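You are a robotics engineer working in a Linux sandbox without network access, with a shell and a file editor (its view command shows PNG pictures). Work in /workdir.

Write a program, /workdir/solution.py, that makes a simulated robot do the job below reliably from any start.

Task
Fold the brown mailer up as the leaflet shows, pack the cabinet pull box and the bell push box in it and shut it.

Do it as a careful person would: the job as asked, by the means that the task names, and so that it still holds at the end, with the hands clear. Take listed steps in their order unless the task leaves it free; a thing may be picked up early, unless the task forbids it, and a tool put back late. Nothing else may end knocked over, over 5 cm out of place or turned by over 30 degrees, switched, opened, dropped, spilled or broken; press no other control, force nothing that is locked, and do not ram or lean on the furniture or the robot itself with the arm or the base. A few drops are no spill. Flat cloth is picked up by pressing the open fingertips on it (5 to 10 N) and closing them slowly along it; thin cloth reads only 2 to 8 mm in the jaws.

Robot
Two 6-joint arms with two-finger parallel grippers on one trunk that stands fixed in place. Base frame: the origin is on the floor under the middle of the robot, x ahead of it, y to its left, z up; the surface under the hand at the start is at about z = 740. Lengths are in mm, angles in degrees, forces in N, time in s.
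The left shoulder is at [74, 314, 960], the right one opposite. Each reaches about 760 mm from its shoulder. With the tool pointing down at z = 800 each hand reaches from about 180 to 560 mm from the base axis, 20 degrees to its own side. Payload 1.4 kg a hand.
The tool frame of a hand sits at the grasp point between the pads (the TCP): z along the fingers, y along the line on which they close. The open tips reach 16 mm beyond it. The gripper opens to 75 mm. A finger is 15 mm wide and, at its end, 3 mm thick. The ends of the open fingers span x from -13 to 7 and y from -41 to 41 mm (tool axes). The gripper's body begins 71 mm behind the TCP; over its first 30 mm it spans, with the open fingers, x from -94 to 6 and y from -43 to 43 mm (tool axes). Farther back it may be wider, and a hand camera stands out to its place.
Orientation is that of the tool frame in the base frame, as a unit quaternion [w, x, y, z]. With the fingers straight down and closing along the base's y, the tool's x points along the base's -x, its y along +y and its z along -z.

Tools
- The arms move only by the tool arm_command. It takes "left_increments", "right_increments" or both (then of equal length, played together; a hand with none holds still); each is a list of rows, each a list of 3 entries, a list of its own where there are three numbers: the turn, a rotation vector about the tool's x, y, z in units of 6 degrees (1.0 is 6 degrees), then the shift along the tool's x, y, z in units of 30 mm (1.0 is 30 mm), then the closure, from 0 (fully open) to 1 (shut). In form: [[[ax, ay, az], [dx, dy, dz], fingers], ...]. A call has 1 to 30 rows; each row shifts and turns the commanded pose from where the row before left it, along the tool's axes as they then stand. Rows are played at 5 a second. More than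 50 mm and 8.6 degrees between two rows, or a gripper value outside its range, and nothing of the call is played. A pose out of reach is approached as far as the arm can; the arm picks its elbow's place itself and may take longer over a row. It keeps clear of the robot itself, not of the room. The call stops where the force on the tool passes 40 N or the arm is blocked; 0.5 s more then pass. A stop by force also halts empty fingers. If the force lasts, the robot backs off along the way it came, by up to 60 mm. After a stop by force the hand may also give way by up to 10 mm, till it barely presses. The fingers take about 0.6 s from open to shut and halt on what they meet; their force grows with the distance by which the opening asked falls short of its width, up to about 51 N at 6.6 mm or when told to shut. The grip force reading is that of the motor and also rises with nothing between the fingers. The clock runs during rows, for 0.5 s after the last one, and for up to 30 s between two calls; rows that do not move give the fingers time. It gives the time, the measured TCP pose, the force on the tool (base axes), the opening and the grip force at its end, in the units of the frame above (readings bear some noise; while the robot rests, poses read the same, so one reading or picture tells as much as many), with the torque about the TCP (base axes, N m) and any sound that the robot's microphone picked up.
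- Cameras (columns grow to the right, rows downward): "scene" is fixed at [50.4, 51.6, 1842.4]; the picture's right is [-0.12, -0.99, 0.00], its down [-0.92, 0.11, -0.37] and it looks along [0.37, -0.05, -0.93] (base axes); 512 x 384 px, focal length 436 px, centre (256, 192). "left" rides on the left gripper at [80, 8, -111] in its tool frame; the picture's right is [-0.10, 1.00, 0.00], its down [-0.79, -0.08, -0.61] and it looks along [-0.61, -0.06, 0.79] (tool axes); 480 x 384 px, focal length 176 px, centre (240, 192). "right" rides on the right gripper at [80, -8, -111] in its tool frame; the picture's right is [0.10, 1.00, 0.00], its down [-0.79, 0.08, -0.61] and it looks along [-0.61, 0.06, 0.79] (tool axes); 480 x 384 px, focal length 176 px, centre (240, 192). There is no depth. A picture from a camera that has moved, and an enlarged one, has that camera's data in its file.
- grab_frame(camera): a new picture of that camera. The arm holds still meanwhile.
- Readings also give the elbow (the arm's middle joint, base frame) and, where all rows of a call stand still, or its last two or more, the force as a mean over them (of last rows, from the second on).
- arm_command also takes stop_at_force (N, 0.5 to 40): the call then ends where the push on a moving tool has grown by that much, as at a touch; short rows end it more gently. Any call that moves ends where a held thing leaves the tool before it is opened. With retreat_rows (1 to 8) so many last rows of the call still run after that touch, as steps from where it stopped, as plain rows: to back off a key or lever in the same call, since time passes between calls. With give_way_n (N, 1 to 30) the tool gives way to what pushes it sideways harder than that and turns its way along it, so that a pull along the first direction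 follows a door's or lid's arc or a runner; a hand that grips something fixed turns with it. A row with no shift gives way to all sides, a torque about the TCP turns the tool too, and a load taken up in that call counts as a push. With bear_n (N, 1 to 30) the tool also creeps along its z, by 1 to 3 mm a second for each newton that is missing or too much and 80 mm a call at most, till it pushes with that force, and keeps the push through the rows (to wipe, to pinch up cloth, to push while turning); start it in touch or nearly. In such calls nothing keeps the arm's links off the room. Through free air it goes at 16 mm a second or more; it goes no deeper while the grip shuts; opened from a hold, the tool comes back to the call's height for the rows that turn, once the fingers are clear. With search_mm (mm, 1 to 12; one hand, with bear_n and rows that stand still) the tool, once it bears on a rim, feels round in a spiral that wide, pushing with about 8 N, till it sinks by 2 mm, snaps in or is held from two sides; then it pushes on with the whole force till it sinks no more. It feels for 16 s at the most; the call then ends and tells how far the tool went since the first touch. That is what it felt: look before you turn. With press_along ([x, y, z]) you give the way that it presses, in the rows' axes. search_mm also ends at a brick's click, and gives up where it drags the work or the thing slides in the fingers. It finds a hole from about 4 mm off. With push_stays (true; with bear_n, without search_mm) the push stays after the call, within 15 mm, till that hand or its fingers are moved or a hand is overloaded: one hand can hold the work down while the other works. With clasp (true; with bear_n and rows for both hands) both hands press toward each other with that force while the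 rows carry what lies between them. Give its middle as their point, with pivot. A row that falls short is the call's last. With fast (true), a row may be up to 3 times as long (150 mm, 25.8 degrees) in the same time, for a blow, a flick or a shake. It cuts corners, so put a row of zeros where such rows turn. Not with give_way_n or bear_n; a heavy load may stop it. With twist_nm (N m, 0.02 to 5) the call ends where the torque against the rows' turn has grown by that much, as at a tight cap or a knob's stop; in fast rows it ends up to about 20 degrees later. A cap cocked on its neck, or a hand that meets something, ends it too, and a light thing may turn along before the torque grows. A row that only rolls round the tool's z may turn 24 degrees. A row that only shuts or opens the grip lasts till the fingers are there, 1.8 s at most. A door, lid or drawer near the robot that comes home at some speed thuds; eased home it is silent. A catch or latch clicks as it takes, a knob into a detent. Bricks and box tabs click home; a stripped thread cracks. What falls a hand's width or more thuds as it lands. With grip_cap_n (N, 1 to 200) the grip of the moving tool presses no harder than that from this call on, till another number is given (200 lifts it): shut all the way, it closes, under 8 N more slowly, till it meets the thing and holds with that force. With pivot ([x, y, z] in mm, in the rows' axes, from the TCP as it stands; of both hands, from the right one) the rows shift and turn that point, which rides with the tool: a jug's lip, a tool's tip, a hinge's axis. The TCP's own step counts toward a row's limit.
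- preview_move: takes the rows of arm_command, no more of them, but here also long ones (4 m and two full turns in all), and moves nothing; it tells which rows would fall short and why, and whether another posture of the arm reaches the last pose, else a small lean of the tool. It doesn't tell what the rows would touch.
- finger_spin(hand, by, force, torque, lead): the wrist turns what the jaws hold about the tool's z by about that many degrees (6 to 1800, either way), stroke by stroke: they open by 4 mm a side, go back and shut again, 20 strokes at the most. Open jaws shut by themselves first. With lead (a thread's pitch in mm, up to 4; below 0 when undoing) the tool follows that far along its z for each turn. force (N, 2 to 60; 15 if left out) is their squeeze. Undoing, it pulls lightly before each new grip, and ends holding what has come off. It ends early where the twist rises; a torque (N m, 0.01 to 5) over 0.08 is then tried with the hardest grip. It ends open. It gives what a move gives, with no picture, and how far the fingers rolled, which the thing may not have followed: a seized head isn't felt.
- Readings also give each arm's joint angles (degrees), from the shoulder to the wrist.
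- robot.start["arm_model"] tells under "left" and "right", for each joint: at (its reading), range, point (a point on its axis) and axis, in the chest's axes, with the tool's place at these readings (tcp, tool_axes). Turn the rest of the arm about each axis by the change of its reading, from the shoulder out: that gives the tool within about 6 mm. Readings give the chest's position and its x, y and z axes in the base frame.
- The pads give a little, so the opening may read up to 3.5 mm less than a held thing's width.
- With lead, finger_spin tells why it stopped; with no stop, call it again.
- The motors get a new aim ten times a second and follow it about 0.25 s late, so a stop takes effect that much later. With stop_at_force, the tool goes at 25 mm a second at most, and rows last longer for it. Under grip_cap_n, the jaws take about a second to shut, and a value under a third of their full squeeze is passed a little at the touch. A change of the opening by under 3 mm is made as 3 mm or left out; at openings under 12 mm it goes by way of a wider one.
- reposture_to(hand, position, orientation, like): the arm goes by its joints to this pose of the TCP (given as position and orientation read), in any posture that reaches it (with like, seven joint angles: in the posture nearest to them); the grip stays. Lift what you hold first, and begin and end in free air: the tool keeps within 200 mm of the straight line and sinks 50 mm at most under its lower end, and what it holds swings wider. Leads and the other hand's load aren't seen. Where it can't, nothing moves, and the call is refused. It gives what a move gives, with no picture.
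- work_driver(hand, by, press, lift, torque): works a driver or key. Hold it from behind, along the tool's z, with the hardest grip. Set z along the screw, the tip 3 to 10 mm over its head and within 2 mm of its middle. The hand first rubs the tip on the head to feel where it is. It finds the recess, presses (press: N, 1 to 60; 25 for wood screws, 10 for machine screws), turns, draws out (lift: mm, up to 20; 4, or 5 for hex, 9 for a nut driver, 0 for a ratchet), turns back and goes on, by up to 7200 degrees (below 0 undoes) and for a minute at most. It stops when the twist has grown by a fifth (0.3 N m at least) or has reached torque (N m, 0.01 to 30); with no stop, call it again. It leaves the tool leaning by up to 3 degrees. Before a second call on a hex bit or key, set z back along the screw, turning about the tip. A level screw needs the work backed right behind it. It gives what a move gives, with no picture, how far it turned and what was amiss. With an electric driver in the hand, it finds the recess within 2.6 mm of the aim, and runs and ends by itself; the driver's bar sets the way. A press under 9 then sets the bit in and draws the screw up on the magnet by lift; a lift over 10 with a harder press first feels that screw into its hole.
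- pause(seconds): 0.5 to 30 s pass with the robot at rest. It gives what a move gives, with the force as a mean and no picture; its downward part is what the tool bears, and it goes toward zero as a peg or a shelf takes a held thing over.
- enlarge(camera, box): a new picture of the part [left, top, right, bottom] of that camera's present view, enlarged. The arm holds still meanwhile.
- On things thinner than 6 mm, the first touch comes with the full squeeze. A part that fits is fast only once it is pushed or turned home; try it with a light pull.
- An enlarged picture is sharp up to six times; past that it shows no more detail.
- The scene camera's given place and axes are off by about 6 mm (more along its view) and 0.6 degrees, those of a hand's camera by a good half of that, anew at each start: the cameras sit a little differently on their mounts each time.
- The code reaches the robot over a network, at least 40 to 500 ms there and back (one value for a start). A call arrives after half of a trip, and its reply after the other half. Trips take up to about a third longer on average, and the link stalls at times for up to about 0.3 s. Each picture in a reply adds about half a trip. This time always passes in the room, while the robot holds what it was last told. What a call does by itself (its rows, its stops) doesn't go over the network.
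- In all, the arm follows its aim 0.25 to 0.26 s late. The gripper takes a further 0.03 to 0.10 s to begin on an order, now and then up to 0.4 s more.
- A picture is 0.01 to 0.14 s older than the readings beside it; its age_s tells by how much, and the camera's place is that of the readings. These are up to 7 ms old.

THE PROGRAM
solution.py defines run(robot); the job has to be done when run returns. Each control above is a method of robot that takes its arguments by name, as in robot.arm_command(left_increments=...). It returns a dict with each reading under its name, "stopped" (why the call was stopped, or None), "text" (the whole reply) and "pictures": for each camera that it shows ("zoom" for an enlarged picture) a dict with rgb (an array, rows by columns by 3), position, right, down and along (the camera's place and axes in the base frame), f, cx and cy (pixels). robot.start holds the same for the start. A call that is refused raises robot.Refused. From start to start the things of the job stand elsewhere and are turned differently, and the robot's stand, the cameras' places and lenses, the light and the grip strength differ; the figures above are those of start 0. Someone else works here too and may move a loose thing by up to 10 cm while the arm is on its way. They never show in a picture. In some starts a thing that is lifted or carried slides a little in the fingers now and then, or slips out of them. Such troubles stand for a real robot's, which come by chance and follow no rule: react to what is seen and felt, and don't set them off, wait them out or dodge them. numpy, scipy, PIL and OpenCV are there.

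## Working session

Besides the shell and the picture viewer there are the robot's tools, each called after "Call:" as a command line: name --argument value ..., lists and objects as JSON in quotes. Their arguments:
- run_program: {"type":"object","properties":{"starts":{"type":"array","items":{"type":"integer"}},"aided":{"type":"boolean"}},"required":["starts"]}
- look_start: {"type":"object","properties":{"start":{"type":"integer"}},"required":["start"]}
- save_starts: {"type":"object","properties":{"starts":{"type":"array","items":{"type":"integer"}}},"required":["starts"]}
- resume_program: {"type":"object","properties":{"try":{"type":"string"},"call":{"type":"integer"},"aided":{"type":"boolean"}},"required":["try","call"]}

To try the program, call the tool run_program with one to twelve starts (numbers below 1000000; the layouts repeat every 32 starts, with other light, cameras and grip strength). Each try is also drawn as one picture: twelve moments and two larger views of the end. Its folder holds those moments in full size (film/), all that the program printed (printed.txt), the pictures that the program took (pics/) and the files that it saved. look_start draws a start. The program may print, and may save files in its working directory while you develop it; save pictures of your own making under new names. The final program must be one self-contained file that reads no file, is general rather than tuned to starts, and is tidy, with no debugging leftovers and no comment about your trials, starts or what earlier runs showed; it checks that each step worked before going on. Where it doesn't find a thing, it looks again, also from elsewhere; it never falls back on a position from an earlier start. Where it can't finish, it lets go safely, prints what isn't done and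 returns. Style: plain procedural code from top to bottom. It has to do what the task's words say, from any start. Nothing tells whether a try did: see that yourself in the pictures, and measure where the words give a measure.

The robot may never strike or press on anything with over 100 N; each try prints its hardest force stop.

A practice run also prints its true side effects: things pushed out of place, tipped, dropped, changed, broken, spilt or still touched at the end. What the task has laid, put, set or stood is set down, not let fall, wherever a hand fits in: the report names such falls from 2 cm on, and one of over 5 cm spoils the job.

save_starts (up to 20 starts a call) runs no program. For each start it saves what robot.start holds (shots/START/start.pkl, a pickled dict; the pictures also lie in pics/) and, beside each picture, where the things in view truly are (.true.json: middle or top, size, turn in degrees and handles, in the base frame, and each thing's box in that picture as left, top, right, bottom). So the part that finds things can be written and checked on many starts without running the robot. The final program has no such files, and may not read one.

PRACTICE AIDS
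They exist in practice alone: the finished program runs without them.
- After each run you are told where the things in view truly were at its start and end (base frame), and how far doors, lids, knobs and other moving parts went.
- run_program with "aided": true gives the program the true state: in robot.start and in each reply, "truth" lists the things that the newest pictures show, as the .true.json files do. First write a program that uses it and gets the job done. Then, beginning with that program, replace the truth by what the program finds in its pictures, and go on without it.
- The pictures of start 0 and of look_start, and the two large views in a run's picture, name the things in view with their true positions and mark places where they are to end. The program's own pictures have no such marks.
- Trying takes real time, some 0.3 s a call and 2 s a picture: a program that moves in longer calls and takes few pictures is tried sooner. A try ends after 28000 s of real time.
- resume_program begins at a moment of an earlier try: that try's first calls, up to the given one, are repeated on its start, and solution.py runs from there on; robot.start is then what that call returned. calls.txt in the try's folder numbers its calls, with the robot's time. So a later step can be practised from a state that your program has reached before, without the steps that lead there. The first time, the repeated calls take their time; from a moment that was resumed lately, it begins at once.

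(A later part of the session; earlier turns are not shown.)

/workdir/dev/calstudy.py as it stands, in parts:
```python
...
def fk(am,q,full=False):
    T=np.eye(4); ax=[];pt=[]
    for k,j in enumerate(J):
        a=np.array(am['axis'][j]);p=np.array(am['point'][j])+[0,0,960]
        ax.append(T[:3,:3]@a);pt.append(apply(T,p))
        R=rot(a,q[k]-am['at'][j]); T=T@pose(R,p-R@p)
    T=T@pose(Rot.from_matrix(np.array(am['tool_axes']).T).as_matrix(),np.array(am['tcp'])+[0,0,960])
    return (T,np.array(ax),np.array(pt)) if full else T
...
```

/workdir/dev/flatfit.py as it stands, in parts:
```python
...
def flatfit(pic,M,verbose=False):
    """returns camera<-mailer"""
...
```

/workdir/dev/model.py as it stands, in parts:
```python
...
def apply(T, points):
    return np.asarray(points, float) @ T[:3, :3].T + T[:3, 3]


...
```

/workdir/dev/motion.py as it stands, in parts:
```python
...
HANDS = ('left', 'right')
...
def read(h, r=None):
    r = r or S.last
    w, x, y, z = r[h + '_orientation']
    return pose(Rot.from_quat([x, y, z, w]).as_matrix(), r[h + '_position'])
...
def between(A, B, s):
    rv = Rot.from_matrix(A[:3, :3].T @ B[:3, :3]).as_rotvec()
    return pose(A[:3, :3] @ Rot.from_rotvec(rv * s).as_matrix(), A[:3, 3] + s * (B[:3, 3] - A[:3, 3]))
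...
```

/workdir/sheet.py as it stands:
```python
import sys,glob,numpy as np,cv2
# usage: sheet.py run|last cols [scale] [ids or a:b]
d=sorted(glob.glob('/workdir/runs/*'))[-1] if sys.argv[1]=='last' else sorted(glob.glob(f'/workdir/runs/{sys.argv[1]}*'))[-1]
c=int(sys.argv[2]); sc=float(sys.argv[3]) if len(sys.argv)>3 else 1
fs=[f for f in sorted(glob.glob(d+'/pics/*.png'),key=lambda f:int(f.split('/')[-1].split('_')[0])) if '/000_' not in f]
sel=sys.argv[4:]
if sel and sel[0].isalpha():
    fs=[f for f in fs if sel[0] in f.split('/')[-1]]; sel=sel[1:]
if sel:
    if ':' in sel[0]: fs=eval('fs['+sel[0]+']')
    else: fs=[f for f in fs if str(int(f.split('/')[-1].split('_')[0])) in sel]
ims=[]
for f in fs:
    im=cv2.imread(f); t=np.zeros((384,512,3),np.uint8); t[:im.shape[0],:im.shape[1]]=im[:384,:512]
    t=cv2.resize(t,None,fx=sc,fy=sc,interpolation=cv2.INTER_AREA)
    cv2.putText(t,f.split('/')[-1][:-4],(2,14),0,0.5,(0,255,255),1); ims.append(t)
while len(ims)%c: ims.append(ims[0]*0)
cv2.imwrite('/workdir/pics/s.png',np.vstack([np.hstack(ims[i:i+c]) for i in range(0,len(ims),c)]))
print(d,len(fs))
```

```bash
cd /workdir && cat > dev/fric.py <<'EOF'
exec(open('/workdir/dev/calstudy.py').read().split("if __name__=='__main__':\n for")[0])
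def ik(am,T,q):
    q=np.array(q,float)
    for i in range(30):
        P,ax,pt=fk(am,q,True)
        e=np.r_[T[:3,3]-P[:3,3],200*Rot.from_matrix(T[:3,:3]@P[:3,:3].T).as_rotvec()]
        Jm=np.vstack([np.cross(ax,P[:3,3]-pt).T,200*ax.T])
        q+=np.degrees(np.linalg.solve(Jm.T@Jm+10*np.eye(6),Jm.T@e))
    return q
np.set_printoptions(precision=2)
for st in (15,11,27):
  D=pickle.load(open(f'/workdir/dev/cal{st}.pkl','rb'))
  for h in HANDS:
    am=D['start']['arm_model'][h]; E=[e for e in D['log'][1:] if e['cam']==h]
    prev=None; rows=[]
    for e in E:
        q=np.array(e['state'][h+'_joint angles'])[J]; qc=ik(am,e['cmd'][h],q); q=ik(am,read(h,e['state']),q)
        if prev is not None:
            qb=ik(am,between(prev,e['cmd'][h],0.93),q)
            rows.append(np.r_[q-qc,np.sign(qc-qb)*(np.abs(qc-qb)>0.4)])
            if st==11 and h=='right': print(q-qc,(qc-qb).round(1), e['state'][h+'_ft_force'])
        prev=e['cmd'][h]
    rows=np.array(rows)
    fit=[np.linalg.lstsq(np.c_[rows[:,6+k],np.ones(len(rows))],rows[:,k],rcond=None) for k in range(6)]
    print(st,h,'lag',np.array([f[0][0] for f in fit]),'bias',np.array([f[0][1] for f in fit]),'rms',np.array([np.sqrt(f[1][0]/len(rows)) for f in fit]))
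import pickle
print([pickle.load(open(f'/workdir/shots/{i}/start.pkl','rb'))['chest position'][2] for i in range(32)])
EOF
python3 dev/fric.py
```

```text
15 left lag [-0.35 -1.15 -0.88 -0.69 -0.67 -0.67] bias [ 0.01 -0.1   0.47 -0.21  0.11  0.12] rms [0.23 0.57 0.23 0.25 0.28 0.21]
15 right lag [-5.06  1.36  0.66  0.13 -5.97 -2.76] bias [ 4.85 -2.95 -0.7   3.66  8.46 44.97] rms [ 5.67 10.54 19.24 17.77  6.74 14.28]
11 left lag [-0.34 -1.29 -1.1  -0.83 -0.74 -0.54] bias [-0.02 -0.2   0.44 -0.24  0.12 -0.07] rms [0.3  0.51 0.56 0.38 0.25 0.25]
[ 0.35 -0.92  0.78 -0.47 -0.41 -0.32] [-0.6  1.8 -3.4  2.8  0.2  3.3] [-7.1, -2.6, -1.4]
[-0.25 -0.74 -0.65  0.62 -0.95  0.68] [ 1.2 -0.4  2.  -1.6  1.4 -7.1] [1.5, 3.1, 1.7]
[ 0.12  1.7  -0.84  0.7   0.56 -0.81] [-0.4 -1.9  3.4 -3.  -1.   3.8] [6.2, 3.4, -0.4]
[ 0.11  0.68 -0.72  0.38 -0.65 -0.54] [-0.7 -1.   1.   0.2  0.8  1.3] [4.5, 3.9, 0.2]
[ 0.02 -0.94  0.64  0.86 -0.67  0.94] [ 1.6  0.8 -0.5 -0.1  0.5 -2.5] [-3.9, -5.0, -0.5]
[ 0.06  1.66 -1.37  1.1   0.72  0.71] [-2.  -0.6  0.5 -0.6 -1.9 -5.1] [4.2, 3.3, -0.9]
[ 0.12 -0.78 -0.15 -0.38 -0.16 -0.45] [-0.1  0.4  0.4  1.  -0.5 10.7] [-1.9, -0.8, 0.8]
[ 0.17  0.82 -0.97  1.28  1.09  0.57] [-1.  -0.8  1.2 -0.9 -1.5 -0.8] [4.3, 2.0, -1.4]
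[-0.47 -1.2   0.09  0.83 -1.1   0.74] [ 1.   0.5  0.7 -2.3  1.4 -7.7] [-1.9, -3.3, 0.8]
[-0.47  1.34 -0.65  0.37  0.42  0.57] [ 0.5 -1.2  1.6 -0.1 -1.  -3.4] [3.6, 3.2, -1.1]
[-0.01 -1.09  0.76 -0.6   0.55 -0.34] [-0.9  1.3 -2.6  2.8 -0.2  0.4] [-4.0, -4.1, -0.9]
[ 0.27  1.03 -0.85  0.9   0.77 -0.49] [-1.5 -1.9  2.5 -1.2 -0.8  6.5] [4.3, 2.4, 0.4]
[-0.07 -0.77 -0.03  1.65  0.83 -0.91] [ 0.   1.4 -0.6 -1.  -1.3  0.8] [-5.0, -1.4, 1.6]
[-0.39  0.35 -0.51  0.46 -0.89 -0.51] [ 1.3  0.5 -0.1 -0.9  4.1  0.8] [2.5, 2.7, -0.2]
[ 0.15 -1.26  0.91 -0.5   0.52  0.58] [-0.3  2.4 -5.1  5.2 -2.  -5.3] [-6.5, -3.6, -1.9]
11 right lag [-0.23 -0.88 -0.64 -0.69 -0.72 -0.63] bias [-0.03 -0.01 -0.07  0.3  -0.1   0.03] rms [0.16 0.67 0.39 0.31 0.33 0.18]
27 left lag [-0.27 -1.01 -0.75 -0.48 -0.7  -0.55] bias [-0.06  0.07 -0.12  0.08  0.06  0.15] rms [0.29 0.42 0.43 0.31 0.24 0.24]
27 right lag [-0.38 -0.9  -0.74 -0.85 -0.69 -0.57] bias [-0.01 -0.11  0.18  0.13 -0.16  0.03] rms [0.25 0.62 0.49 0.34 0.28 0.3 ]
[959.9, 960.1, 960.2, 959.9, 960.1, 960.2, 960.0, 960.2, 959.9, 959.9, 960.0, 960.0, 960.1, 959.9, 960.0, 960.2, 960.1, 960.0, 959.9, 959.9, 960.2, 960.1, 959.8, 960.0, 959.9, 960.1, 960.1, 960.0, 960.1, 960.2, 960.0, 960.0]
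```

```bash
cd /workdir
cat > dev/base.py <<'EOF'
import numpy as np
import cv2
from scipy.ndimage import map_coordinates
from scipy.optimize import least_squares
from scipy.spatial.transform import Rotation

HANDS = ('left', 'right')
SIDE = {'left': -1, 'right': 1}          # sign of X in the mailer frame
OTHER = {'left': 'right', 'right': 'left'}
UP = np.array([0.0, 0.0, 1.0])


# ---------------------------------------------------------------- geometry
def unit(v):
    v = np.asarray(v, float)
    return v / np.linalg.norm(v)


def pose(R, p):
    T = np.eye(4)
    T[:3, :3], T[:3, 3] = R, p
    return T


def inv(T):
    return pose(T[:3, :3].T, -T[:3, :3].T @ T[:3, 3])


def rot(axis, degrees):
    x, y, z = unit(axis)
    K = np.array([[0, -z, y], [z, 0, -x], [-y, x, 0]])
    a = np.radians(degrees)
    return np.eye(3) + np.sin(a) * K + (1 - np.cos(a)) * K @ K


def rotvec(R):
    return np.degrees(Rotation.from_matrix(R).as_rotvec())


def twist(d):
    """Pose from a shift (mm) and a rotation vector (degrees)."""
    return pose(Rotation.from_rotvec(np.radians(d[3:])).as_matrix(), d[:3])


def shifted(T, v):
    return pose(T[:3, :3], T[:3, 3] + v)


def axes(z, x=None, y=None):
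    """Orientation with the given z, and x or y as near as can be to the one given."""
    z = unit(z)
    if x is not None:
        y = np.cross(z, x)
    x = unit(np.cross(y, z))
    return np.column_stack([x, np.cross(z, x), z])


def between(A, B, s):
    turn = Rotation.from_rotvec(np.radians(rotvec(A[:3, :3].T @ B[:3, :3])) * s).as_matrix()
    return pose(A[:3, :3] @ turn, A[:3, 3] + s * (B[:3, 3] - A[:3, 3]))


def apart(A, B):
    return np.linalg.norm(B[:3, 3] - A[:3, 3]), np.linalg.norm(rotvec(A[:3, :3].T @ B[:3, :3]))
EOF
cat > dev/arm.py <<'EOF'


# ---------------------------------------------------------------- arms
JOINTS = [0, 1, 3, 4, 5, 6]                       # the third listed joint is a dummy
LAG = np.array([0.3, 1.0, 0.8, 0.65, 0.7, 0.6])   # degrees by which friction keeps a joint behind
BACKLASH = np.array([0, 0, 0, 0.24, 0.17, 0.15])
robot = None
last = {}                                         # newest readings
arms = {}


def forward(hand, q):
    """Tool pose, joint axes and joint points for the joint angles q."""
    arm = arms[hand]
    T, ax, pt = np.eye(4), [], []
    for a, p, turn in zip(arm['axis'], arm['point'], q - arm['at']):
        ax.append(T[:3, :3] @ a)
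        pt.append(T[:3, :3] @ p + T[:3, 3])
        R = rot(a, turn)
        T = T @ pose(R, p - R @ p)
    return T @ arm['tool'], np.array(ax), np.array(pt)


def inverse(hand, T, q, limits=True):
    """Joint angles near q for the tool pose T, and by how much (mm) they miss it."""
    q = np.array(q, float)
    low, high = arms[hand]['range'].T
    for _ in range(40):
        P, ax, pt = forward(hand, q)
        e = np.r_[T[:3, 3] - P[:3, 3], 2.6 * rotvec(T[:3, :3] @ P[:3, :3].T)]
        if np.linalg.norm(e) < 0.02:
            break
        J = np.vstack([np.cross(ax, P[:3, 3] - pt).T, 149 * ax.T])
        step = np.degrees(np.linalg.solve(J.T @ J + 20 * np.eye(6), J.T @ e))
        q += step * min(1, 25 / np.abs(step).max())
        if limits:
            q = np.clip(q, low, high)
    return q, np.linalg.norm(e)


def read_pose(hand):
    w, x, y, z = last[hand + '_orientation']
    return pose(Rotation.from_quat([x, y, z, w]).as_matrix(), last[hand + '_position'])


def read_joints(hand):
    return inverse(hand, read_pose(hand), np.array(last[hand + '_joint angles'])[JOINTS], False)[0]


def joint_error(hand, q, offset=None):
    """True minus read joint angles: the zero offsets, and the play taken up by the hand's weight."""
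    T, ax, pt = forward(hand, q)
    weight = np.cross(T[:3, :3] @ [-35, 0, -90] + T[:3, 3] - pt, [0, 0, -0.007])
    play = BACKLASH * np.tanh((weight * ax).sum(1) / 0.1)
    return (arms[hand]['offset'] if offset is None else offset) + play


def tool_pose(hand):
    """Where the tool truly is."""
    q = read_joints(hand)
    return forward(hand, q + joint_error(hand, q))[0]


def connect(the_robot):
    global robot
    robot = the_robot
    last.update(robot.start)
    chest = np.array(last['chest position'])
    for hand in HANDS:
        m = robot.start['arm_model'][hand]
        arms[hand] = {k: np.array(m[k], float)[JOINTS] for k in ('axis', 'point', 'at', 'range')}
        arm = arms[hand]
        arm['axis'] /= np.linalg.norm(arm['axis'], axis=1, keepdims=True)
        arm['point'] += chest
        arm['tool'] = pose(Rotation.from_matrix(np.array(m['tool_axes']).T).as_matrix(), m['tcp'] + chest)
        arm.update(offset=np.zeros(6), mount=np.zeros(6), grip=0.0, trim=np.zeros(6), way=np.zeros(6))
        arm['sent'] = read_pose(hand)
        arm['q'] = read_joints(hand)


def aim(hand):
    """The true pose that the hand was last sent to."""
    q = arms[hand]['q']
    return forward(hand, q + joint_error(hand, q))[0]


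def row_to(hand, q):
    """The row that takes the hand to the read joint angles q, leading each joint by its friction."""
    arm = arms[hand]
    arm['way'] = np.clip(arm['way'] + (q - arm['q']) / 0.25, -1, 1)
    arm['q'] = q
    T = forward(hand, q + LAG * arm['way'] + arm['trim'])[0]
    D = inv(arm['sent']) @ T
    arm['sent'] = T
    return [(rotvec(D[:3, :3]) / 6).tolist(), (D[:3, 3] / 30).tolist(), float(arm['grip'])]


def send(rows, **options):
    count = len(next(iter(rows.values())))
    for i in range(0, count, 30):
        last.update(robot.arm_command(**{h + '_increments': r[i:i + 30] for h, r in rows.items()}, **options))
        if last['stopped']:
            print('stopped:', last['stopped'])
            for hand in rows:
                arms[hand].update(sent=read_pose(hand), q=read_joints(hand), trim=np.zeros(6), way=np.zeros(6))
            return False
    return True


def move(paths, step=30.0, turn=6.0, grip=None, rest=0, **options):
    """Takes hands along true poses (hand -> pose or list of poses), in rows of at most step mm."""
    paths = {h: [p] if isinstance(p, np.ndarray) else list(p) for h, p in paths.items()}
    rows = {h: [] for h in paths}
    now = {h: aim(h) for h in paths}
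    if grip is not None:
        for h in paths:
            arms[h]['grip'] = grip
    for goals in zip(*paths.values()):
        gaps = np.array([apart(now[h], T) for h, T in zip(paths, goals)]).max(0)
        n = max(1, int(np.ceil(max(gaps[0] / step, gaps[1] / turn))))
        for h, T in zip(paths, goals):
            for k in range(1, n + 1):
                error = joint_error(h, arms[h]['q'])
                q, miss = inverse(h, between(now[h], T, k / n), arms[h]['q'] + error)
                if miss > 2 and k == n:
                    print('out of reach', h, T[:3, 3].round(), round(miss), q.round())
                rows[h].append(row_to(h, q - joint_error(h, q - error)))
            now[h] = T
    for h in paths:
        rows[h] += [row_to(h, arms[h]['q']) for _ in range(rest)]
    return send(rows, **options)


def settle(*hands, within=1.0, tries=4):
    """Trims the command till the hands have truly got to where they were sent."""
    for _ in range(tries):
        rows = {}
        for hand in hands:
            arm = arms[hand]
            if apart(aim(hand), tool_pose(hand))[0] > within:
                miss = arm['q'] - read_joints(hand)
                off = np.abs(miss) > 0.12
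                back = off & (np.sign(miss) * arm['way'] < 0.9)
                arm['way'] = np.where(off, np.sign(miss), arm['way'])
                arm['trim'] = np.clip(arm['trim'] + np.where(off & ~back, miss, 0), -1.5, 1.5)
                rows[hand] = [row_to(hand, arm['q']) for _ in range(2)]
        if not rows:
            break
        send(rows)
EOF
cat > dev/dbg.py <<'EOF'


# ---------------------------------------------------------------- development aids
import pickle
np.set_printoptions(precision=1, suppress=True, linewidth=200)
LOG = []
KEY = {'wall top': 'top', 'outer wall': 'outer', 'inner wall': 'inner', 'lid wing': 'wing', 'front wall': 'front', 'back wall': 'back', 'tuck flap': 'flap'}
def short(n):
    n = n.replace('brown mailer ', '')
    for a, b in KEY.items(): n = n.replace(a, b)
    return n
def true_angles(tr=None):
    return {short(t['name']): t['now'] for t in (tr or last.get('truth') or []) if 'now' in t}
def true_mailer(tr=None):
    m = [t for t in (tr or last.get('truth') or []) if t['name'] == 'brown mailer']
    return (m[0]['centre'], m[0]['yaw'], m[0]['tilt']) if m else None
def tstr():
    ab = lambda k: ''.join(w[0] for w in k.split()).upper() if ' ' in k else k
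    return str(true_mailer()) + ' ' + ' '.join(f'{ab(k)}={v:.0f}' for k, v in sorted(true_angles().items()) if abs(v) > 0.9)
def snap(cam, box=None):
    r = robot.enlarge(camera=cam, box=[int(b) for b in box]) if box is not None else robot.grab_frame(camera=cam)
    p = r['pictures']['zoom' if box is not None else cam]
    if 'truth' in r: last['truth'] = r['truth']
    LOG.append(dict(cam=cam, box=box, pic=p, state={k: v for k, v in last.items() if k not in ('pictures', 'text')}, arms={h: dict(a) for h, a in arms.items()}))
    return p
def save():
    pickle.dump(dict(log=LOG, start=robot.start), open('log.pkl', 'wb'))
def show(h, tag='', M=None):
    T = tool_pose(h); A = aim(h); Mi = inv(M) if M is not None else np.eye(4)
    tip = apply(Mi @ T, [-3, 0, 16]); want = apply(Mi @ A, [-3, 0, 16])
    print(f"{tag} t={last['t']} {h[0]} tip={tip} err={tip - want} dq={read_joints(h) - arms[h]['q']} F={np.array(last[h + '_ft_force'])} gap={last[h + '_finger_gap']} {tstr()}")
CAL = {11: {'left': ([0.09, -0.19, 0.83, -2.05, -0.25, -0.52], [1.57, -2.47, 4.52, 0.07, 0.19, 0.09]),
            'right': ([-0.27, -0.35, 0.76, -0.64, -0.58, -0.74], [2.95, 3.29, -3.96, -0.2, 0.03, -0.13])}}
def use_cal(n):
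    for h in HANDS:
        arms[h]['offset'] = np.array(CAL[n][h][0]); arms[h]['mount'] = np.array(CAL[n][h][1])
EOF
cat > dev/e3.py <<'EOF'
def run(r):
    connect(r); use_cal(11)
    M=pose(rot(UP,-94),[369,14,741.5])
    down=axes([0,0,-1],x=[-1,0,0])
    move({h:pose(down,[250,-SIDE[h]*400,950]) for h in HANDS})
    h='right'
    rng=np.random.default_rng(0)
    for k in range(3):
        move({h:pose(down,[rng.uniform(280,400),rng.uniform(-200,-50),rng.uniform(790,850)])}); show(h,'arrive')
        for i in range(3):
            last.update(robot.pause(seconds=0.5)); show(h,'  wait')
        for i in range(4):
            settle(h,tries=1,within=0.3); show(h,'  trim')
    move({h:pose(down,[330,-290,775])},grip=1,rest=3); settle(h); show(h,'over')
    for z in range(764,738,-2):
        move({h:pose(down,[330,-290,z])},rest=1); show(h,f'z{z}')
    for k in range(8):
        move({h:pose(down,[330,-290+4*k,z])},rest=1); show(h,f'y{4*k}')
    move({h:pose(down,[330,-290,850])})
EOF
cat dev/base.py dev/model.py dev/arm.py dev/dbg.py dev/e3.py > solution.py
```

```text
(no output)
```

Call:
run_program --starts '[11]'

```text
start 11: the program ran to its end; ended at 56 s after 48 calls; force stops 0; side effects: none; picture: runs/008_start11/film.png
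truly, at the start (base frame, mm): brown mailer middle [369.0, 14.0, 741.0], turned -94.0 degrees; cabinet pull box middle [390.0, 347.0, 750.0], turned -19.0 degrees; brown mailer inside top [373.0, 13.0, 743.0], turned -94.0 degrees; bell push box middle [494.0, -270.0, 750.0], turned 17.0 degrees; brown mailer left front ear middle [284.0, 142.0, 741.0], turned to -0.0 degrees (shut 90.0, open 0.0); brown mailer left outer wall middle [378.0, 145.0, 741.0], turned to 0.0 degrees (shut 90.0, open 0.0); brown mailer left wall top middle [380.0, 182.0, 741.0], turned to 0.0 degrees (shut 90.0, open 0.0); brown mailer front wall middle [275.0, 20.0, 741.0], turned to 0.0 degrees (shut 90.0, open 0.0); brown mailer left inner wall middle [383.0, 218.0, 741.0], turned to 0.0 degrees (shut 90.0, open 0.0); brown mailer right front ear middle [267.0, -102.0, 741.0], turned to -0.0 degrees (shut 90.0, open 0.0); brown mailer left back ear middle [471.0, 130.0, 741.0], turned to 0.0 degrees (shut 90.0, open 0.0); brown mailer right outer wall middle [360.0, -118.0, 741.0], turned to 0.0 degrees (shut 90.0, open 0.0); brown mailer right wall top middle [358.0, -155.0, 741.0], turned to 0.0 degrees (shut 90.0, open 0.0); brown mailer back wall middle [464.0, 7.0, 741.0], turned to -0.0 degrees (shut 90.0, open 0.0); brown mailer right inner wall middle [355.0, -191.0, 741.0], turned to 0.0 degrees (shut 90.0, open 0.0); brown mailer right back ear middle [454.0, -115.0, 741.0], turned to 0.0 degrees (shut 90.0, open 0.0)
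truly, at the end (base frame, mm): brown mailer middle [369.0, 14.0, 741.0], turned -94.0 degrees; cabinet pull box middle [390.0, 347.0, 750.0], turned -19.0 degrees; brown mailer inside top [373.0, 13.0, 743.0], turned -94.0 degrees; bell push box middle [494.0, -270.0, 750.0], turned 17.0 degrees; brown mailer right inner wall middle [355.0, -191.0, 741.0], turned to 0.0 degrees (shut 90.0, open 0.0); brown mailer right wall top middle [358.0, -155.0, 741.0], turned to 0.0 degrees (shut 90.0, open 0.0); brown mailer right outer wall middle [360.0, -118.0, 741.0], turned to 0.0 degrees (shut 90.0, open 0.0); brown mailer right front ear middle [267.0, -102.0, 741.0], turned to -0.0 degrees (shut 90.0, open 0.0); brown mailer right back ear middle [454.0, -115.0, 741.0], turned to 0.0 degrees (shut 90.0, open 0.0); brown mailer right lid wing middle [550.0, -111.0, 741.0], turned to 0.0 degrees (shut 90.0, open 0.0); brown mailer left inner wall middle [383.0, 218.0, 741.0], turned to 0.0 degrees (shut 90.0, open 0.0); brown mailer front wall middle [275.0, 20.0, 741.0], turned to 0.0 degrees (shut 90.0, open 0.0); brown mailer left wall top middle [380.0, 182.0, 741.0], turned to 0.0 degrees (shut 90.0, open 0.0); brown mailer left front ear middle [284.0, 142.0, 741.0], turned to -0.0 degrees (shut 90.0, open 0.0); brown mailer back wall middle [464.0, 7.0, 741.0], turned to -0.0 degrees (shut 90.0, open 0.0); brown mailer left outer wall middle [378.0, 145.0, 741.0], turned to 0.0 degrees (shut 90.0, open 0.0)
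truly, parts that move: brown mailer left front ear turns from 90 (shut) to 0 (open) degrees: -0 at the start, -0 to -0 on the way, -0 at the end; brown mailer left outer wall turns from 90 (shut) to 0 (open) degrees: 0 at the start, 0 to 0 on the way, 0 at the end; brown mailer left wall top turns from 90 (shut) to 0 (open) degrees: 0 at the start, 0 to 0 on the way, 0 at the end; brown mailer front wall turns from 90 (shut) to 0 (open) degrees: 0 at the start, 0 to 0 on the way, 0 at the end; brown mailer left inner wall turns from 90 (shut) to 0 (open) degrees: 0 at the start, 0 to 0 on the way, 0 at the end; brown mailer right front ear turns from 90 (shut) to 0 (open) degrees: -0 at the start, -0 to -0 on the way, -0 at the end; brown mailer left back ear turns from 90 (shut) to 0 (open) degrees: 0 at the start, 0 to 0 on the way, 0 at the end; brown mailer right outer wall turns from 90 (shut) to 0 (open) degrees: 0 at the start, 0 to 0 on the way, 0 at the end
] F=[0.1 0.4 2.2] gap=0.0 None 
z760 t=36.4 r tip=[ 332.4 -290.8  743.6] err=[-0.6 -0.8 -0.4] dq=[-0.  -0.   0.2 -0.2  0.2 -0. ] F=[-0.2 -0.3  2.1] gap=0.0 None 
z758 t=37.4 r tip=[ 331.8 -291.3  741.3] err=[-1.2 -1.3 -0.7] dq=[-0.1  0.   0.2 -0.1  0.2 -0.1] F=[ 0.7 -0.1  2.8] gap=0.0 None 
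z756 t=38.4 r tip=[ 332.  -291.   739.6] err=[-1.  -1.  -0.4] dq=[-0.1 -0.1  0.3 -0.2  0.2 -0.1] F=[0.5 0.4 2.3] gap=0.0 None 
z754 t=39.5 r tip=[ 331.7 -291.1  738.5] err=[-1.3 -1.1  0.5] dq=[-0.1 -0.3  0.3 -0.1  0.2 -0.1] F=[0.8 0.6 2.4] gap=0.0 None 
z752 t=40.5 r tip=[ 331.7 -291.1  738.1] err=[-1.3 -1.1  2.1] dq=[-0.1 -0.6  0.3  0.3  0.2 -0.1] F=[-0.9  0.6  6. ] gap=0.0 None 
z750 t=41.6 r tip=[ 331.7 -291.1  738. ] err=[-1.3 -1.1  4. ] dq=[-0.1 -0.9  0.2  0.7  0.2 -0.1] F=[-0.8  1.3  7.8] gap=0.0 None 
z748 t=42.6 r tip=[ 331.6 -291.2  738.2] err=[-1.4 -1.2  6.2] dq=[-0.1 -1.3  0.2  1.1  0.2 -0.1] F=[-1.3  1.   9.5] gap=0.0 None 
z746 t=43.6 r tip=[ 331.6 -291.2  738. ] err=[-1.4 -1.2  8. ] dq=[-0.2 -1.7  0.2  1.5  0.1 -0.2] F=[-1.5  0.9 11.3] gap=0.0 None 
z744 t=44.6 r tip=[ 331.6 -291.2  738. ] err=[-1.4 -1.2 10. ] dq=[-0.2 -2.   0.1  1.9  0.1 -0.2] F=[-3.1  0.3 11.6] gap=0.0 None 
z742 t=45.6 r tip=[ 331.6 -291.2  737.9] err=[-1.4 -1.2 11.9] dq=[-0.2 -2.4  0.1  2.3  0.1 -0.2] F=[-3.   0.  14.3] gap=0.0 None 
z740 t=46.6 r tip=[ 331.6 -291.2  737.8] err=[-1.4 -1.2 13.8] dq=[-0.2 -2.7  0.1  2.7  0.1 -0.2] F=[-2.1  0.1 15.9] gap=0.0 None 
y0 t=47.6 r tip=[ 331.6 -291.2  737.8] err=[-1.4 -1.2 13.8] dq=[-0.2 -2.7  0.1  2.7  0.1 -0.2] F=[-3.2  1.  15.8] gap=0.0 None 
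y4 t=48.7 r tip=[ 331.7 -289.2  737.6] err=[-1.3 -3.2 13.6] dq=[-0.3 -2.4 -0.4  3.1  0.4 -0.4] F=[-3.1 -3.  15.9] gap=0.0 None 
y8 t=49.7 r tip=[ 331.8 -288.8  737.7] err=[-1.2 -6.8 13.7] dq=[-0.6 -2.4 -0.4  3.2  1.  -0.9] F=[-2.7 -3.1 17. ] gap=0.0 None 
y12 t=50.7 r tip=[ 331.7 -288.4  737.5] err=[ -1.3 -10.4  13.5] dq=[-0.8 -2.3 -0.5  3.3  1.8 -1.1] F=[-2.1 -4.  17. ] gap=0.0 None 
y16 t=51.7 r tip=[ 331.8 -288.2  737.6] err=[ -1.2 -14.2  13.6] dq=[-1.  -2.2 -0.7  3.6  2.8 -1.1] F=[-5.1 -4.3 15.2] gap=0.0 None 
y20 t=52.7 r tip=[ 332.  -287.9  737.5] err=[ -1.  -17.9  13.5] dq=[-1.1 -1.9 -1.   4.   3.8 -1.2] F=[-3.6 -6.7 13.5] gap=0.0 None 
y24 t=53.8 r tip=[ 332.1 -287.7  737.6] err=[ -0.9 -21.7  13.6] dq=[-1.3 -1.8 -1.1  4.3  4.6 -1.6] F=[-4.7 -6.6 14.6] gap=0.0 None 
y28 t=54.8 r tip=[ 332.3 -287.3  737.7] err=[ -0.7 -25.3  13.7] dq=[-1.4 -1.7 -1.2  4.4  5.5 -1.7] F=[-4.2 -7.8 13.7] gap=0.0 None
```

```bash
cd /workdir; cat > p.sh <<'EOF'
#!/bin/bash
cat $(ls -d /workdir/runs/${1}* | tail -1)/printed.txt
EOF
chmod +x p.sh; ./p.sh | sed 's/gap.*//'
```

```text
arrive t=5.7 r tip=[ 356.  -160.5  777.9] err=[-3.5 -1.   1.4] dq=[-0.1 -0.4  0.4  0.5 -0.4 -0.8] F=[-3.6 -0.6 -0.4] 
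  wait t=6.8 r tip=[ 356.6 -158.9  777.6] err=[-2.9  0.7  1.1] dq=[ 0.1 -0.3  0.2  0.4 -0.3  0.1] F=[-4.  -2.2  2. ] 
  wait t=7.9 r tip=[ 356.7 -158.8  777.6] err=[-2.8  0.8  1.1] dq=[ 0.1 -0.2  0.2  0.4 -0.3  0.1] F=[-3.5 -2.5  0.6] 
  wait t=9.0 r tip=[ 356.9 -158.8  777.7] err=[-2.6  0.8  1.2] dq=[ 0.1 -0.2  0.1  0.4 -0.3  0.1] F=[-4.1 -2.4  0.9] 
  trim t=10.0 r tip=[ 359.3 -158.6  777.5] err=[-0.1  0.9  1. ] dq=[ 0.  -0.1 -0.2  0.3 -0.2  0. ] F=[-4.5 -2.3  1.5] 
  trim t=11.0 r tip=[ 361.8 -159.6  776.2] err=[ 2.3 -0.1 -0.3] dq=[ 0.  -0.1  0.1 -0.6  0.4  0.1] F=[0.5 0.1 1.4] 
  trim t=12.0 r tip=[ 360.2 -159.8  776. ] err=[ 0.8 -0.3 -0.4] dq=[ 0.  -0.1  0.2 -0.4  0.2 -0.2] F=[ 0.6 -0.1  2.1] 
  trim t=13.0 r tip=[ 360.  -159.3  776.1] err=[ 0.6  0.2 -0.3] dq=[ 0.  -0.1  0.1 -0.3  0.  -0.1] F=[-3.3 -1.8  0.5] 
arrive t=14.7 r tip=[285.4 -77.8 825.2] err=[ 0.5  0.2 -3.6] dq=[-0.1  0.8 -0.1 -0.4 -0.4 -1.2] F=[-0.4 -0.9 -2.8] 
  wait t=15.8 r tip=[284.1 -76.9 826.2] err=[-0.8  1.1 -2.6] dq=[ 0.1  0.6 -0.1 -0.1 -0.2  0.2] F=[ 0.4 -0.7 -2.3] 
  wait t=16.9 r tip=[284.2 -76.8 826.3] err=[-0.7  1.2 -2.5] dq=[ 0.1  0.6 -0.1 -0.2 -0.3  0.2] F=[ 0.6 -0.1 -2.3] 
  wait t=18.0 r tip=[284.3 -76.6 826.5] err=[-0.6  1.4 -2.3] dq=[ 0.1  0.6 -0.2 -0.1 -0.3  0.2] F=[-1.3 -0.4 -2.6] 
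  trim t=19.0 r tip=[284.8 -76.9 828.7] err=[-0.2  1.1 -0.1] dq=[ 0.2  0.1 -0.1 -0.  -0.  -0.1] F=[ 2.7  2.  -0.9] 
  trim t=20.0 r tip=[285.9 -78.2 828.8] err=[ 0.9 -0.2  0. ] dq=[-0.1  0.1 -0.1 -0.  -0.  -0.1] F=[ 2.8  2.8 -1.8] 
  trim t=21.1 r tip=[284.7 -77.3 828.6] err=[-0.3  0.7 -0.2] dq=[ 0.1  0.   0.  -0.1 -0.  -0. ] F=[ 4.5  1.3 -0.7] 
  trim t=22.1 r tip=[286.1 -78.5 828.7] err=[ 1.2 -0.5 -0.1] dq=[-0.1  0.  -0.  -0.1  0.2  0.1] F=[ 2.8  3.5 -0.3] 
arrive t=23.3 r tip=[358.4 -90.1 809. ] err=[2.7 0.5 2.3] dq=[-0.1 -0.6  0.2 -0.5  0.2  0.7] F=[-4.9 -2.4  0.2] 
  wait t=24.4 r tip=[358.9 -91.4 808.7] err=[ 3.1 -0.8  2.1] dq=[-0.3 -0.3 -0.1 -0.2  0.2 -0.2] F=[-5.9 -2.8 -0.4] 
  wait t=25.5 r tip=[359.  -91.3 808.8] err=[ 3.3 -0.7  2.2] dq=[-0.2 -0.4 -0.  -0.3  0.2 -0.1] F=[-6.1 -3.   0.1] 
  wait t=26.6 r tip=[359.1 -91.3 808.8] err=[ 3.4 -0.7  2.2] dq=[-0.2 -0.4 -0.1 -0.3  0.2 -0.1] F=[-5.3 -2.9  0. ] 
  trim t=27.7 r tip=[355.9 -90.  806.6] err=[ 0.2  0.5 -0. ] dq=[ 0.   0.  -0.1 -0.  -0.  -0.1] F=[-5.1 -4.1 -0.2] 
  trim t=28.7 r tip=[355.9 -89.9 806.6] err=[ 0.2  0.6 -0. ] dq=[ 0.1  0.1 -0.1 -0.  -0.  -0.1] F=[-4.9 -4.8 -0.4] 
  trim t=29.7 r tip=[356.  -89.8 806.6] err=[ 0.3  0.7 -0. ] dq=[ 0.1  0.1 -0.1  0.  -0.  -0.1] F=[-5.1 -3.7  0.6] 
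  trim t=30.7 r tip=[354.4 -90.5 805.9] err=[-1.4  0.1 -0.8] dq=[ 0.1  0.3 -0.2  0.5 -0.   0.2] F=[-1.2 -1.3  2.1] 
over t=33.4 r tip=[ 332.4 -290.5  758.6] err=[-0.6 -0.5 -0.4] dq=[ 0.   0.2 -0.1  0.1  0.2 -0.1] F=[ 1.7 -0.4 -0.6] 
z764 t=34.4 r tip=[ 331.3 -291.1  747.9] err=[-1.7 -1.1 -0.1] dq=[-0.1 -0.1  0.2  0.1  0.2 -0.1] F=[-1.1  1.1  3.3] 
z762 t=35.4 r tip=[ 332.3 -290.8  745.9] err=[-0.7 -0.8 -0.1] dq=[-0.  -0.   0.1  0.   0.2 -0. ] F=[0.1 0.4 2.2] 
z760 t=36.4 r tip=[ 332.4 -290.8  743.6] err=[-0.6 -0.8 -0.4] dq=[-0.  -0.   0.2 -0.2  0.2 -0. ] F=[-0.2 -0.3  2.1] 
z758 t=37.4 r tip=[ 331.8 -291.3  741.3] err=[-1.2 -1.3 -0.7] dq=[-0.1  0.   0.2 -0.1  0.2 -0.1] F=[ 0.7 -0.1  2.8] 
z756 t=38.4 r tip=[ 332.  -291.   739.6] err=[-1.  -1.  -0.4] dq=[-0.1 -0.1  0.3 -0.2  0.2 -0.1] F=[0.5 0.4 2.3] 
z754 t=39.5 r tip=[ 331.7 -291.1  738.5] err=[-1.3 -1.1  0.5] dq=[-0.1 -0.3  0.3 -0.1  0.2 -0.1] F=[0.8 0.6 2.4] 
z752 t=40.5 r tip=[ 331.7 -291.1  738.1] err=[-1.3 -1.1  2.1] dq=[-0.1 -0.6  0.3  0.3  0.2 -0.1] F=[-0.9  0.6  6. ] 
z750 t=41.6 r tip=[ 331.7 -291.1  738. ] err=[-1.3 -1.1  4. ] dq=[-0.1 -0.9  0.2  0.7  0.2 -0.1] F=[-0.8  1.3  7.8] 
z748 t=42.6 r tip=[ 331.6 -291.2  738.2] err=[-1.4 -1.2  6.2] dq=[-0.1 -1.3  0.2  1.1  0.2 -0.1] F=[-1.3  1.   9.5] 
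z746 t=43.6 r tip=[ 331.6 -291.2  738. ] err=[-1.4 -1.2  8. ] dq=[-0.2 -1.7  0.2  1.5  0.1 -0.2] F=[-1.5  0.9 11.3] 
z744 t=44.6 r tip=[ 331.6 -291.2  738. ] err=[-1.4 -1.2 10. ] dq=[-0.2 -2.   0.1  1.9  0.1 -0.2] F=[-3.1  0.3 11.6] 
z742 t=45.6 r tip=[ 331.6 -291.2  737.9] err=[-1.4 -1.2 11.9] dq=[-0.2 -2.4  0.1  2.3  0.1 -0.2] F=[-3.   0.  14.3] 
z740 t=46.6 r tip=[ 331.6 -291.2  737.8] err=[-1.4 -1.2 13.8] dq=[-0.2 -2.7  0.1  2.7  0.1 -0.2] F=[-2.1  0.1 15.9] 
y0 t=47.6 r tip=[ 331.6 -291.2  737.8] err=[-1.4 -1.2 13.8] dq=[-0.2 -2.7  0.1  2.7  0.1 -0.2] F=[-3.2  1.  15.8] 
y4 t=48.7 r tip=[ 331.7 -289.2  737.6] err=[-1.3 -3.2 13.6] dq=[-0.3 -2.4 -0.4  3.1  0.4 -0.4] F=[-3.1 -3.  15.9] 
y8 t=49.7 r tip=[ 331.8 -288.8  737.7] err=[-1.2 -6.8 13.7] dq=[-0.6 -2.4 -0.4  3.2  1.  -0.9] F=[-2.7 -3.1 17. ] 
y12 t=50.7 r tip=[ 331.7 -288.4  737.5] err=[ -1.3 -10.4  13.5] dq=[-0.8 -2.3 -0.5  3.3  1.8 -1.1] F=[-2.1 -4.  17. ] 
y16 t=51.7 r tip=[ 331.8 -288.2  737.6] err=[ -1.2 -14.2  13.6] dq=[-1.  -2.2 -0.7  3.6  2.8 -1.1] F=[-5.1 -4.3 15.2] 
y20 t=52.7 r tip=[ 332.  -287.9  737.5] err=[ -1.  -17.9  13.5] dq=[-1.1 -1.9 -1.   4.   3.8 -1.2] F=[-3.6 -6.7 13.5] 
y24 t=53.8 r tip=[ 332.1 -287.7  737.6] err=[ -0.9 -21.7  13.6] dq=[-1.3 -1.8 -1.1  4.3  4.6 -1.6] F=[-4.7 -6.6 14.6] 
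y28 t=54.8 r tip=[ 332.3 -287.3  737.7] err=[ -0.7 -25.3  13.7] dq=[-1.4 -1.7 -1.2  4.4  5.5 -1.7] F=[-4.2 -7.8 13.7] 
```

```bash
cd /workdir && cat >> dev/arm.py <<'EOF'


TIP = np.array([-3.0, 0.0, 15.0])                 # end of the shut fingers, tool frame


def tip_at(M, point, z, x=None, y=None, tip=TIP):
    """Tool pose with its tip at a point of the frame M, with axes given in that frame."""
    R = axes(z, x, y)
    return M @ pose(R, np.asarray(point, float) - R @ tip)
EOF
cat > dev/e4.py <<'EOF'
def run(r):
    connect(r); use_cal(11)
    M=pose(rot(UP,-94),[369,14,741.5])
    down=axes([0,0,-1],x=[-1,0,0])
    move({h:pose(down,[250,-SIDE[h]*400,950]) for h in HANDS})
    snap('scene')
    L=lambda z: tip_at(M,[-55,25,z],[0.6,-0.1,-1],x=[-1,0,0])
    R=lambda Y,Z: tip_at(M,[40,Y,Z],[-0.25,0,-1],x=[1,0,0])
    move({'left':L(60),'right':R(-140,60)},grip=1)
    move({'left':L(8),'right':R(-140,8)},step=15,rest=2); settle(*HANDS)
    move({'left':L(-6),'right':R(-140,-2)},step=3,rest=2)
    show('left','',M); show('right','',M)
    snap('right')
    move({'right':R(-122,-2)},step=3,rest=1); show('right','push',M)
    for th in list(range(4,40,6))+list(range(40,101,15)):
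        rr=60-min(th,40)/40*10
        a=np.radians(th); move({'right':R(-61.5-rr*np.cos(a),rr*np.sin(a)-2)},step=3,rest=1); show('right',f'th{th}',M)
        if th in (16,40): snap('right')
    snap('right'); snap('scene')
    move({'right':R(-130,50)},step=10,rest=1); show('right','back',M)
    last.update(robot.pause(seconds=10)); show('right','wait',M)
    for top in (115,130,145,160):
        move({'right':[R(-61.5-50*np.cos(a),50*np.sin(a)) for a in np.radians(np.linspace(50,top,12))]},step=10,rest=1); show('right',f'top{top}',M)
        move({'right':[R(-61.5-50*np.cos(a),50*np.sin(a)) for a in np.radians(np.linspace(top,30,12))]},step=10,rest=1); show('right',f'back',M)
        last.update(robot.pause(seconds=5)); show('right','wait',M)
    snap('scene')
    save()
EOF
cat > b.sh <<'EOF'
#!/bin/bash
cd /workdir/dev; cat base.py model.py arm.py dbg.py "$@" > ../solution.py; python3 -m py_compile ../solution.py
EOF
chmod +x b.sh; sed -i 's/ dq={read_joints(h) - arms\[h\]\[.q.\]}//' dev/dbg.py; ./b.sh e4.py
```

```text
(no output)
```

Call:
run_program --starts '[11]' --aided true

```text
start 11: the program ran to its end; ended at 97 s after 39 calls; force stops 0; side effects: return mailer is still touched; picture: runs/009_start11/film.png
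truly, at the start (base frame, mm): brown mailer middle [369.0, 14.0, 741.0], turned -94.0 degrees; cabinet pull box middle [390.0, 347.0, 750.0], turned -19.0 degrees; brown mailer inside top [373.0, 13.0, 743.0], turned -94.0 degrees; bell push box middle [494.0, -270.0, 750.0], turned 17.0 degrees; brown mailer left front ear middle [284.0, 142.0, 741.0], turned to -0.0 degrees (shut 90.0, open 0.0); brown mailer left outer wall middle [378.0, 145.0, 741.0], turned to 0.0 degrees (shut 90.0, open 0.0); brown mailer left wall top middle [380.0, 182.0, 741.0], turned to 0.0 degrees (shut 90.0, open 0.0); brown mailer front wall middle [275.0, 20.0, 741.0], turned to 0.0 degrees (shut 90.0, open 0.0); brown mailer left inner wall middle [383.0, 218.0, 741.0], turned to 0.0 degrees (shut 90.0, open 0.0); brown mailer right front ear middle [267.0, -102.0, 741.0], turned to -0.0 degrees (shut 90.0, open 0.0); brown mailer left back ear middle [471.0, 130.0, 741.0], turned to 0.0 degrees (shut 90.0, open 0.0); brown mailer right outer wall middle [360.0, -118.0, 741.0], turned to 0.0 degrees (shut 90.0, open 0.0); brown mailer right wall top middle [358.0, -155.0, 741.0], turned to 0.0 degrees (shut 90.0, open 0.0); brown mailer back wall middle [464.0, 7.0, 741.0], turned to -0.0 degrees (shut 90.0, open 0.0); brown mailer right inner wall middle [355.0, -191.0, 741.0], turned to 0.0 degrees (shut 90.0, open 0.0); brown mailer right back ear middle [454.0, -115.0, 741.0], turned to 0.0 degrees (shut 90.0, open 0.0)
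truly, at the end (base frame, mm): brown mailer middle [371.0, 13.0, 741.0], turned -93.0 degrees; cabinet pull box middle [390.0, 347.0, 750.0], turned -19.0 degrees; brown mailer inside top [375.0, 13.0, 743.0], turned -93.0 degrees; bell push box middle [494.0, -270.0, 750.0], turned 17.0 degrees; brown mailer front wall middle [277.0, 18.0, 742.0], turned to 0.4 degrees (shut 90.0, open 0.0); brown mailer left outer wall middle [379.0, 145.0, 742.0], turned to 0.0 degrees (shut 90.0, open 0.0); brown mailer right front ear middle [271.0, -104.0, 742.0], turned to -0.0 degrees (shut 90.0, open 0.0); brown mailer left back ear middle [472.0, 130.0, 742.0], turned to 0.0 degrees (shut 90.0, open 0.0); brown mailer back wall middle [466.0, 8.0, 741.0], turned to 0.0 degrees (shut 90.0, open 0.0); brown mailer left wall top middle [381.0, 182.0, 742.0], turned to -0.0 degrees (shut 90.0, open 0.0); brown mailer left front ear middle [285.0, 141.0, 742.0], turned to -0.0 degrees (shut 90.0, open 0.0); brown mailer left inner wall middle [383.0, 218.0, 742.0], turned to -0.0 degrees (shut 90.0, open 0.0); brown mailer right outer wall middle [364.0, -119.0, 742.0], turned to 0.0 degrees (shut 90.0, open 0.0); brown mailer right wall top middle [362.0, -156.0, 742.0], turned to -0.0 degrees (shut 90.0, open 0.0); brown mailer left lid wing middle [567.0, 114.0, 742.0], turned to 0.0 degrees (shut 90.0, open 0.0); brown mailer lid middle [560.0, 2.0, 741.0], turned to -0.0 degrees (shut 90.0, open 0.0)
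truly, parts that move: brown mailer left front ear turns from 90 (shut) to 0 (open) degrees: -0 at the start, -0 to -0 on the way, -0 at the end; brown mailer left outer wall turns from 90 (shut) to 0 (open) degrees: 0 at the start, 0 to 0 on the way, 0 at the end; brown mailer left wall top turns from 90 (shut) to 0 (open) degrees: 0 at the start, 0 to 0 on the way, -0 at the end; brown mailer front wall turns from 90 (shut) to 0 (open) degrees: 0 at the start, 0 to 0.4 on the way, 0.4 at the end; brown mailer left inner wall turns from 90 (shut) to 0 (open) degrees: 0 at the start, 0 to 0 on the way, -0 at the end; brown mailer right front ear turns from 90 (shut) to 0 (open) degrees: -0 at the start, -0 to -0 on the way, -0 at the end; brown mailer left back ear turns from 90 (shut) to 0 (open) degrees: 0 at the start, 0 to 0 on the way, 0 at the end; brown mailer right outer wall turns from 90 (shut) to 0 (open) degrees: 0 at the start, 0 to 0 on the way, 0 at the end
0.4 -3. ] gap=0.0 ([370.0, 13.0, 741.0], -93.0, 0) 
th34 t=23.2 r tip=[  38.3 -108.1   23. ] err=[-1.5 -3.9 -2.9] F=[-1.5 -0.4 -4. ] gap=0.0 ([370.0, 13.0, 741.0], -93.0, 0) 
th40 t=24.4 r tip=[  40.8 -103.5   25.1] err=[ 1.  -3.7 -4. ] F=[-1.1 -0.1 -3. ] gap=0.0 ([370.0, 13.0, 741.0], -93.0, 0) 
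th55 t=26.5 r tip=[ 39.8 -93.7  33.3] err=[ 0.1 -3.5 -4.7] F=[-0.9 -0.1 -3.3] gap=0.0 ([370.0, 13.0, 741.0], -93.0, 0) 
th70 t=28.3 r tip=[ 39.1 -81.3  42. ] err=[-0.7 -2.7 -2. ] F=[-2.8 -2.6 -0.8] gap=0.0 ([370.0, 13.0, 741.0], -93.0, 0) 
th85 t=30.1 r tip=[ 39.9 -67.5  45.1] err=[ 0.2 -1.7 -1.8] F=[-4.4 -3.7  0.8] gap=0.0 ([370.0, 13.0, 741.0], -93.0, 0) 
th100 t=31.9 r tip=[ 40.1 -54.7  44.3] err=[ 0.3 -1.8 -2. ] F=[-4.7 -4.5  0.2] gap=0.0 ([370.0, 13.0, 741.0], -93.0, 0) 
back t=34.6 r tip=[  41.8 -132.2   47.1] err=[ 2.  -2.2 -1.9] F=[ 3.2  4.  -1.8] gap=0.0 ([370.0, 13.0, 741.0], -93.0, 0) 
wait t=45.2 r tip=[  41.6 -132.4   47.3] err=[ 1.8 -2.4 -1.7] F=[ 2.1  2.9 -1.4] gap=0.0 ([370.0, 13.0, 741.0], -93.0, 0) 
top115 t=49.1 r tip=[ 39.9 -41.7  43.8] err=[ 0.2 -1.3 -0.5] F=[-4.8 -3.2  1. ] gap=0.0 ([370.0, 13.0, 741.0], -93.0, 0) 
back t=52.3 r tip=[  41.  -106.6   22.3] err=[ 1.3 -1.8 -1.8] F=[ 0.9 -0.1  2.9] gap=0.0 ([370.0, 13.0, 741.0], -93.0, 0) 
wait t=57.9 r tip=[  41.1 -106.9   21.7] err=[ 1.3 -2.1 -2.4] F=[ 1.2 -1.   2.3] gap=0.0 ([370.0, 13.0, 741.0], -93.0, 0) 
top130 t=61.4 r tip=[ 39.5 -30.4  35.7] err=[-0.2 -1.  -1.6] F=[-6.  -3.1  1.9] gap=0.0 ([370.0, 13.0, 741.0], -93.0, 0) 
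back t=64.6 r tip=[  40.8 -107.    23.1] err=[ 1.1 -2.2 -0.9] F=[ 1.1 -1.   2.5] gap=0.0 ([370.0, 13.0, 741.0], -93.0, 0) 
wait t=70.2 r tip=[  41.3 -107.2   22.1] err=[ 1.5 -2.4 -1.9] F=[ 0.8 -0.1  1.8] gap=0.0 ([370.0, 13.0, 741.0], -93.0, 0) 
top145 t=73.6 r tip=[ 37.5 -27.7  34.9] err=[-2.2 -7.2  7.2] F=[-9.2 -8.   6.9] gap=0.0 ([370.0, 13.0, 741.0], -93.0, 0) 
back t=77.0 r tip=[  40.3 -106.4   22.9] err=[ 0.5 -1.6 -1.1] F=[ 1.4 -0.1  3.9] gap=0.0 ([370.0, 13.0, 741.0], -93.0, 0) 
wait t=82.6 r tip=[  40.9 -106.7   22.4] err=[ 1.1 -1.9 -1.7] F=[ 0.5 -0.2  2.4] gap=0.0 ([370.0, 12.0, 741.0], -93.0, 0) 
top160 t=86.0 r tip=[ 38.3 -25.6  32.8] err=[ -1.5 -11.1  16.6] F=[-13.5 -11.6  12. ] gap=0.0 ([371.0, 13.0, 741.0], -93.0, 0) 
back t=91.5 r tip=[  41.7 -107.5   23.5] err=[ 2.  -2.7 -0.6] F=[1.  0.1 1.5] gap=0.0 ([371.0, 13.0, 741.0], -93.0, 0) 
wait t=97.1 r tip=[  42.2 -108.3   22.3] err=[ 2.5 -3.5 -1.7] F=[ 0.1 -1.5  1.9] gap=0.0 ([371.0, 13.0, 741.0], -93.0, 0)
```

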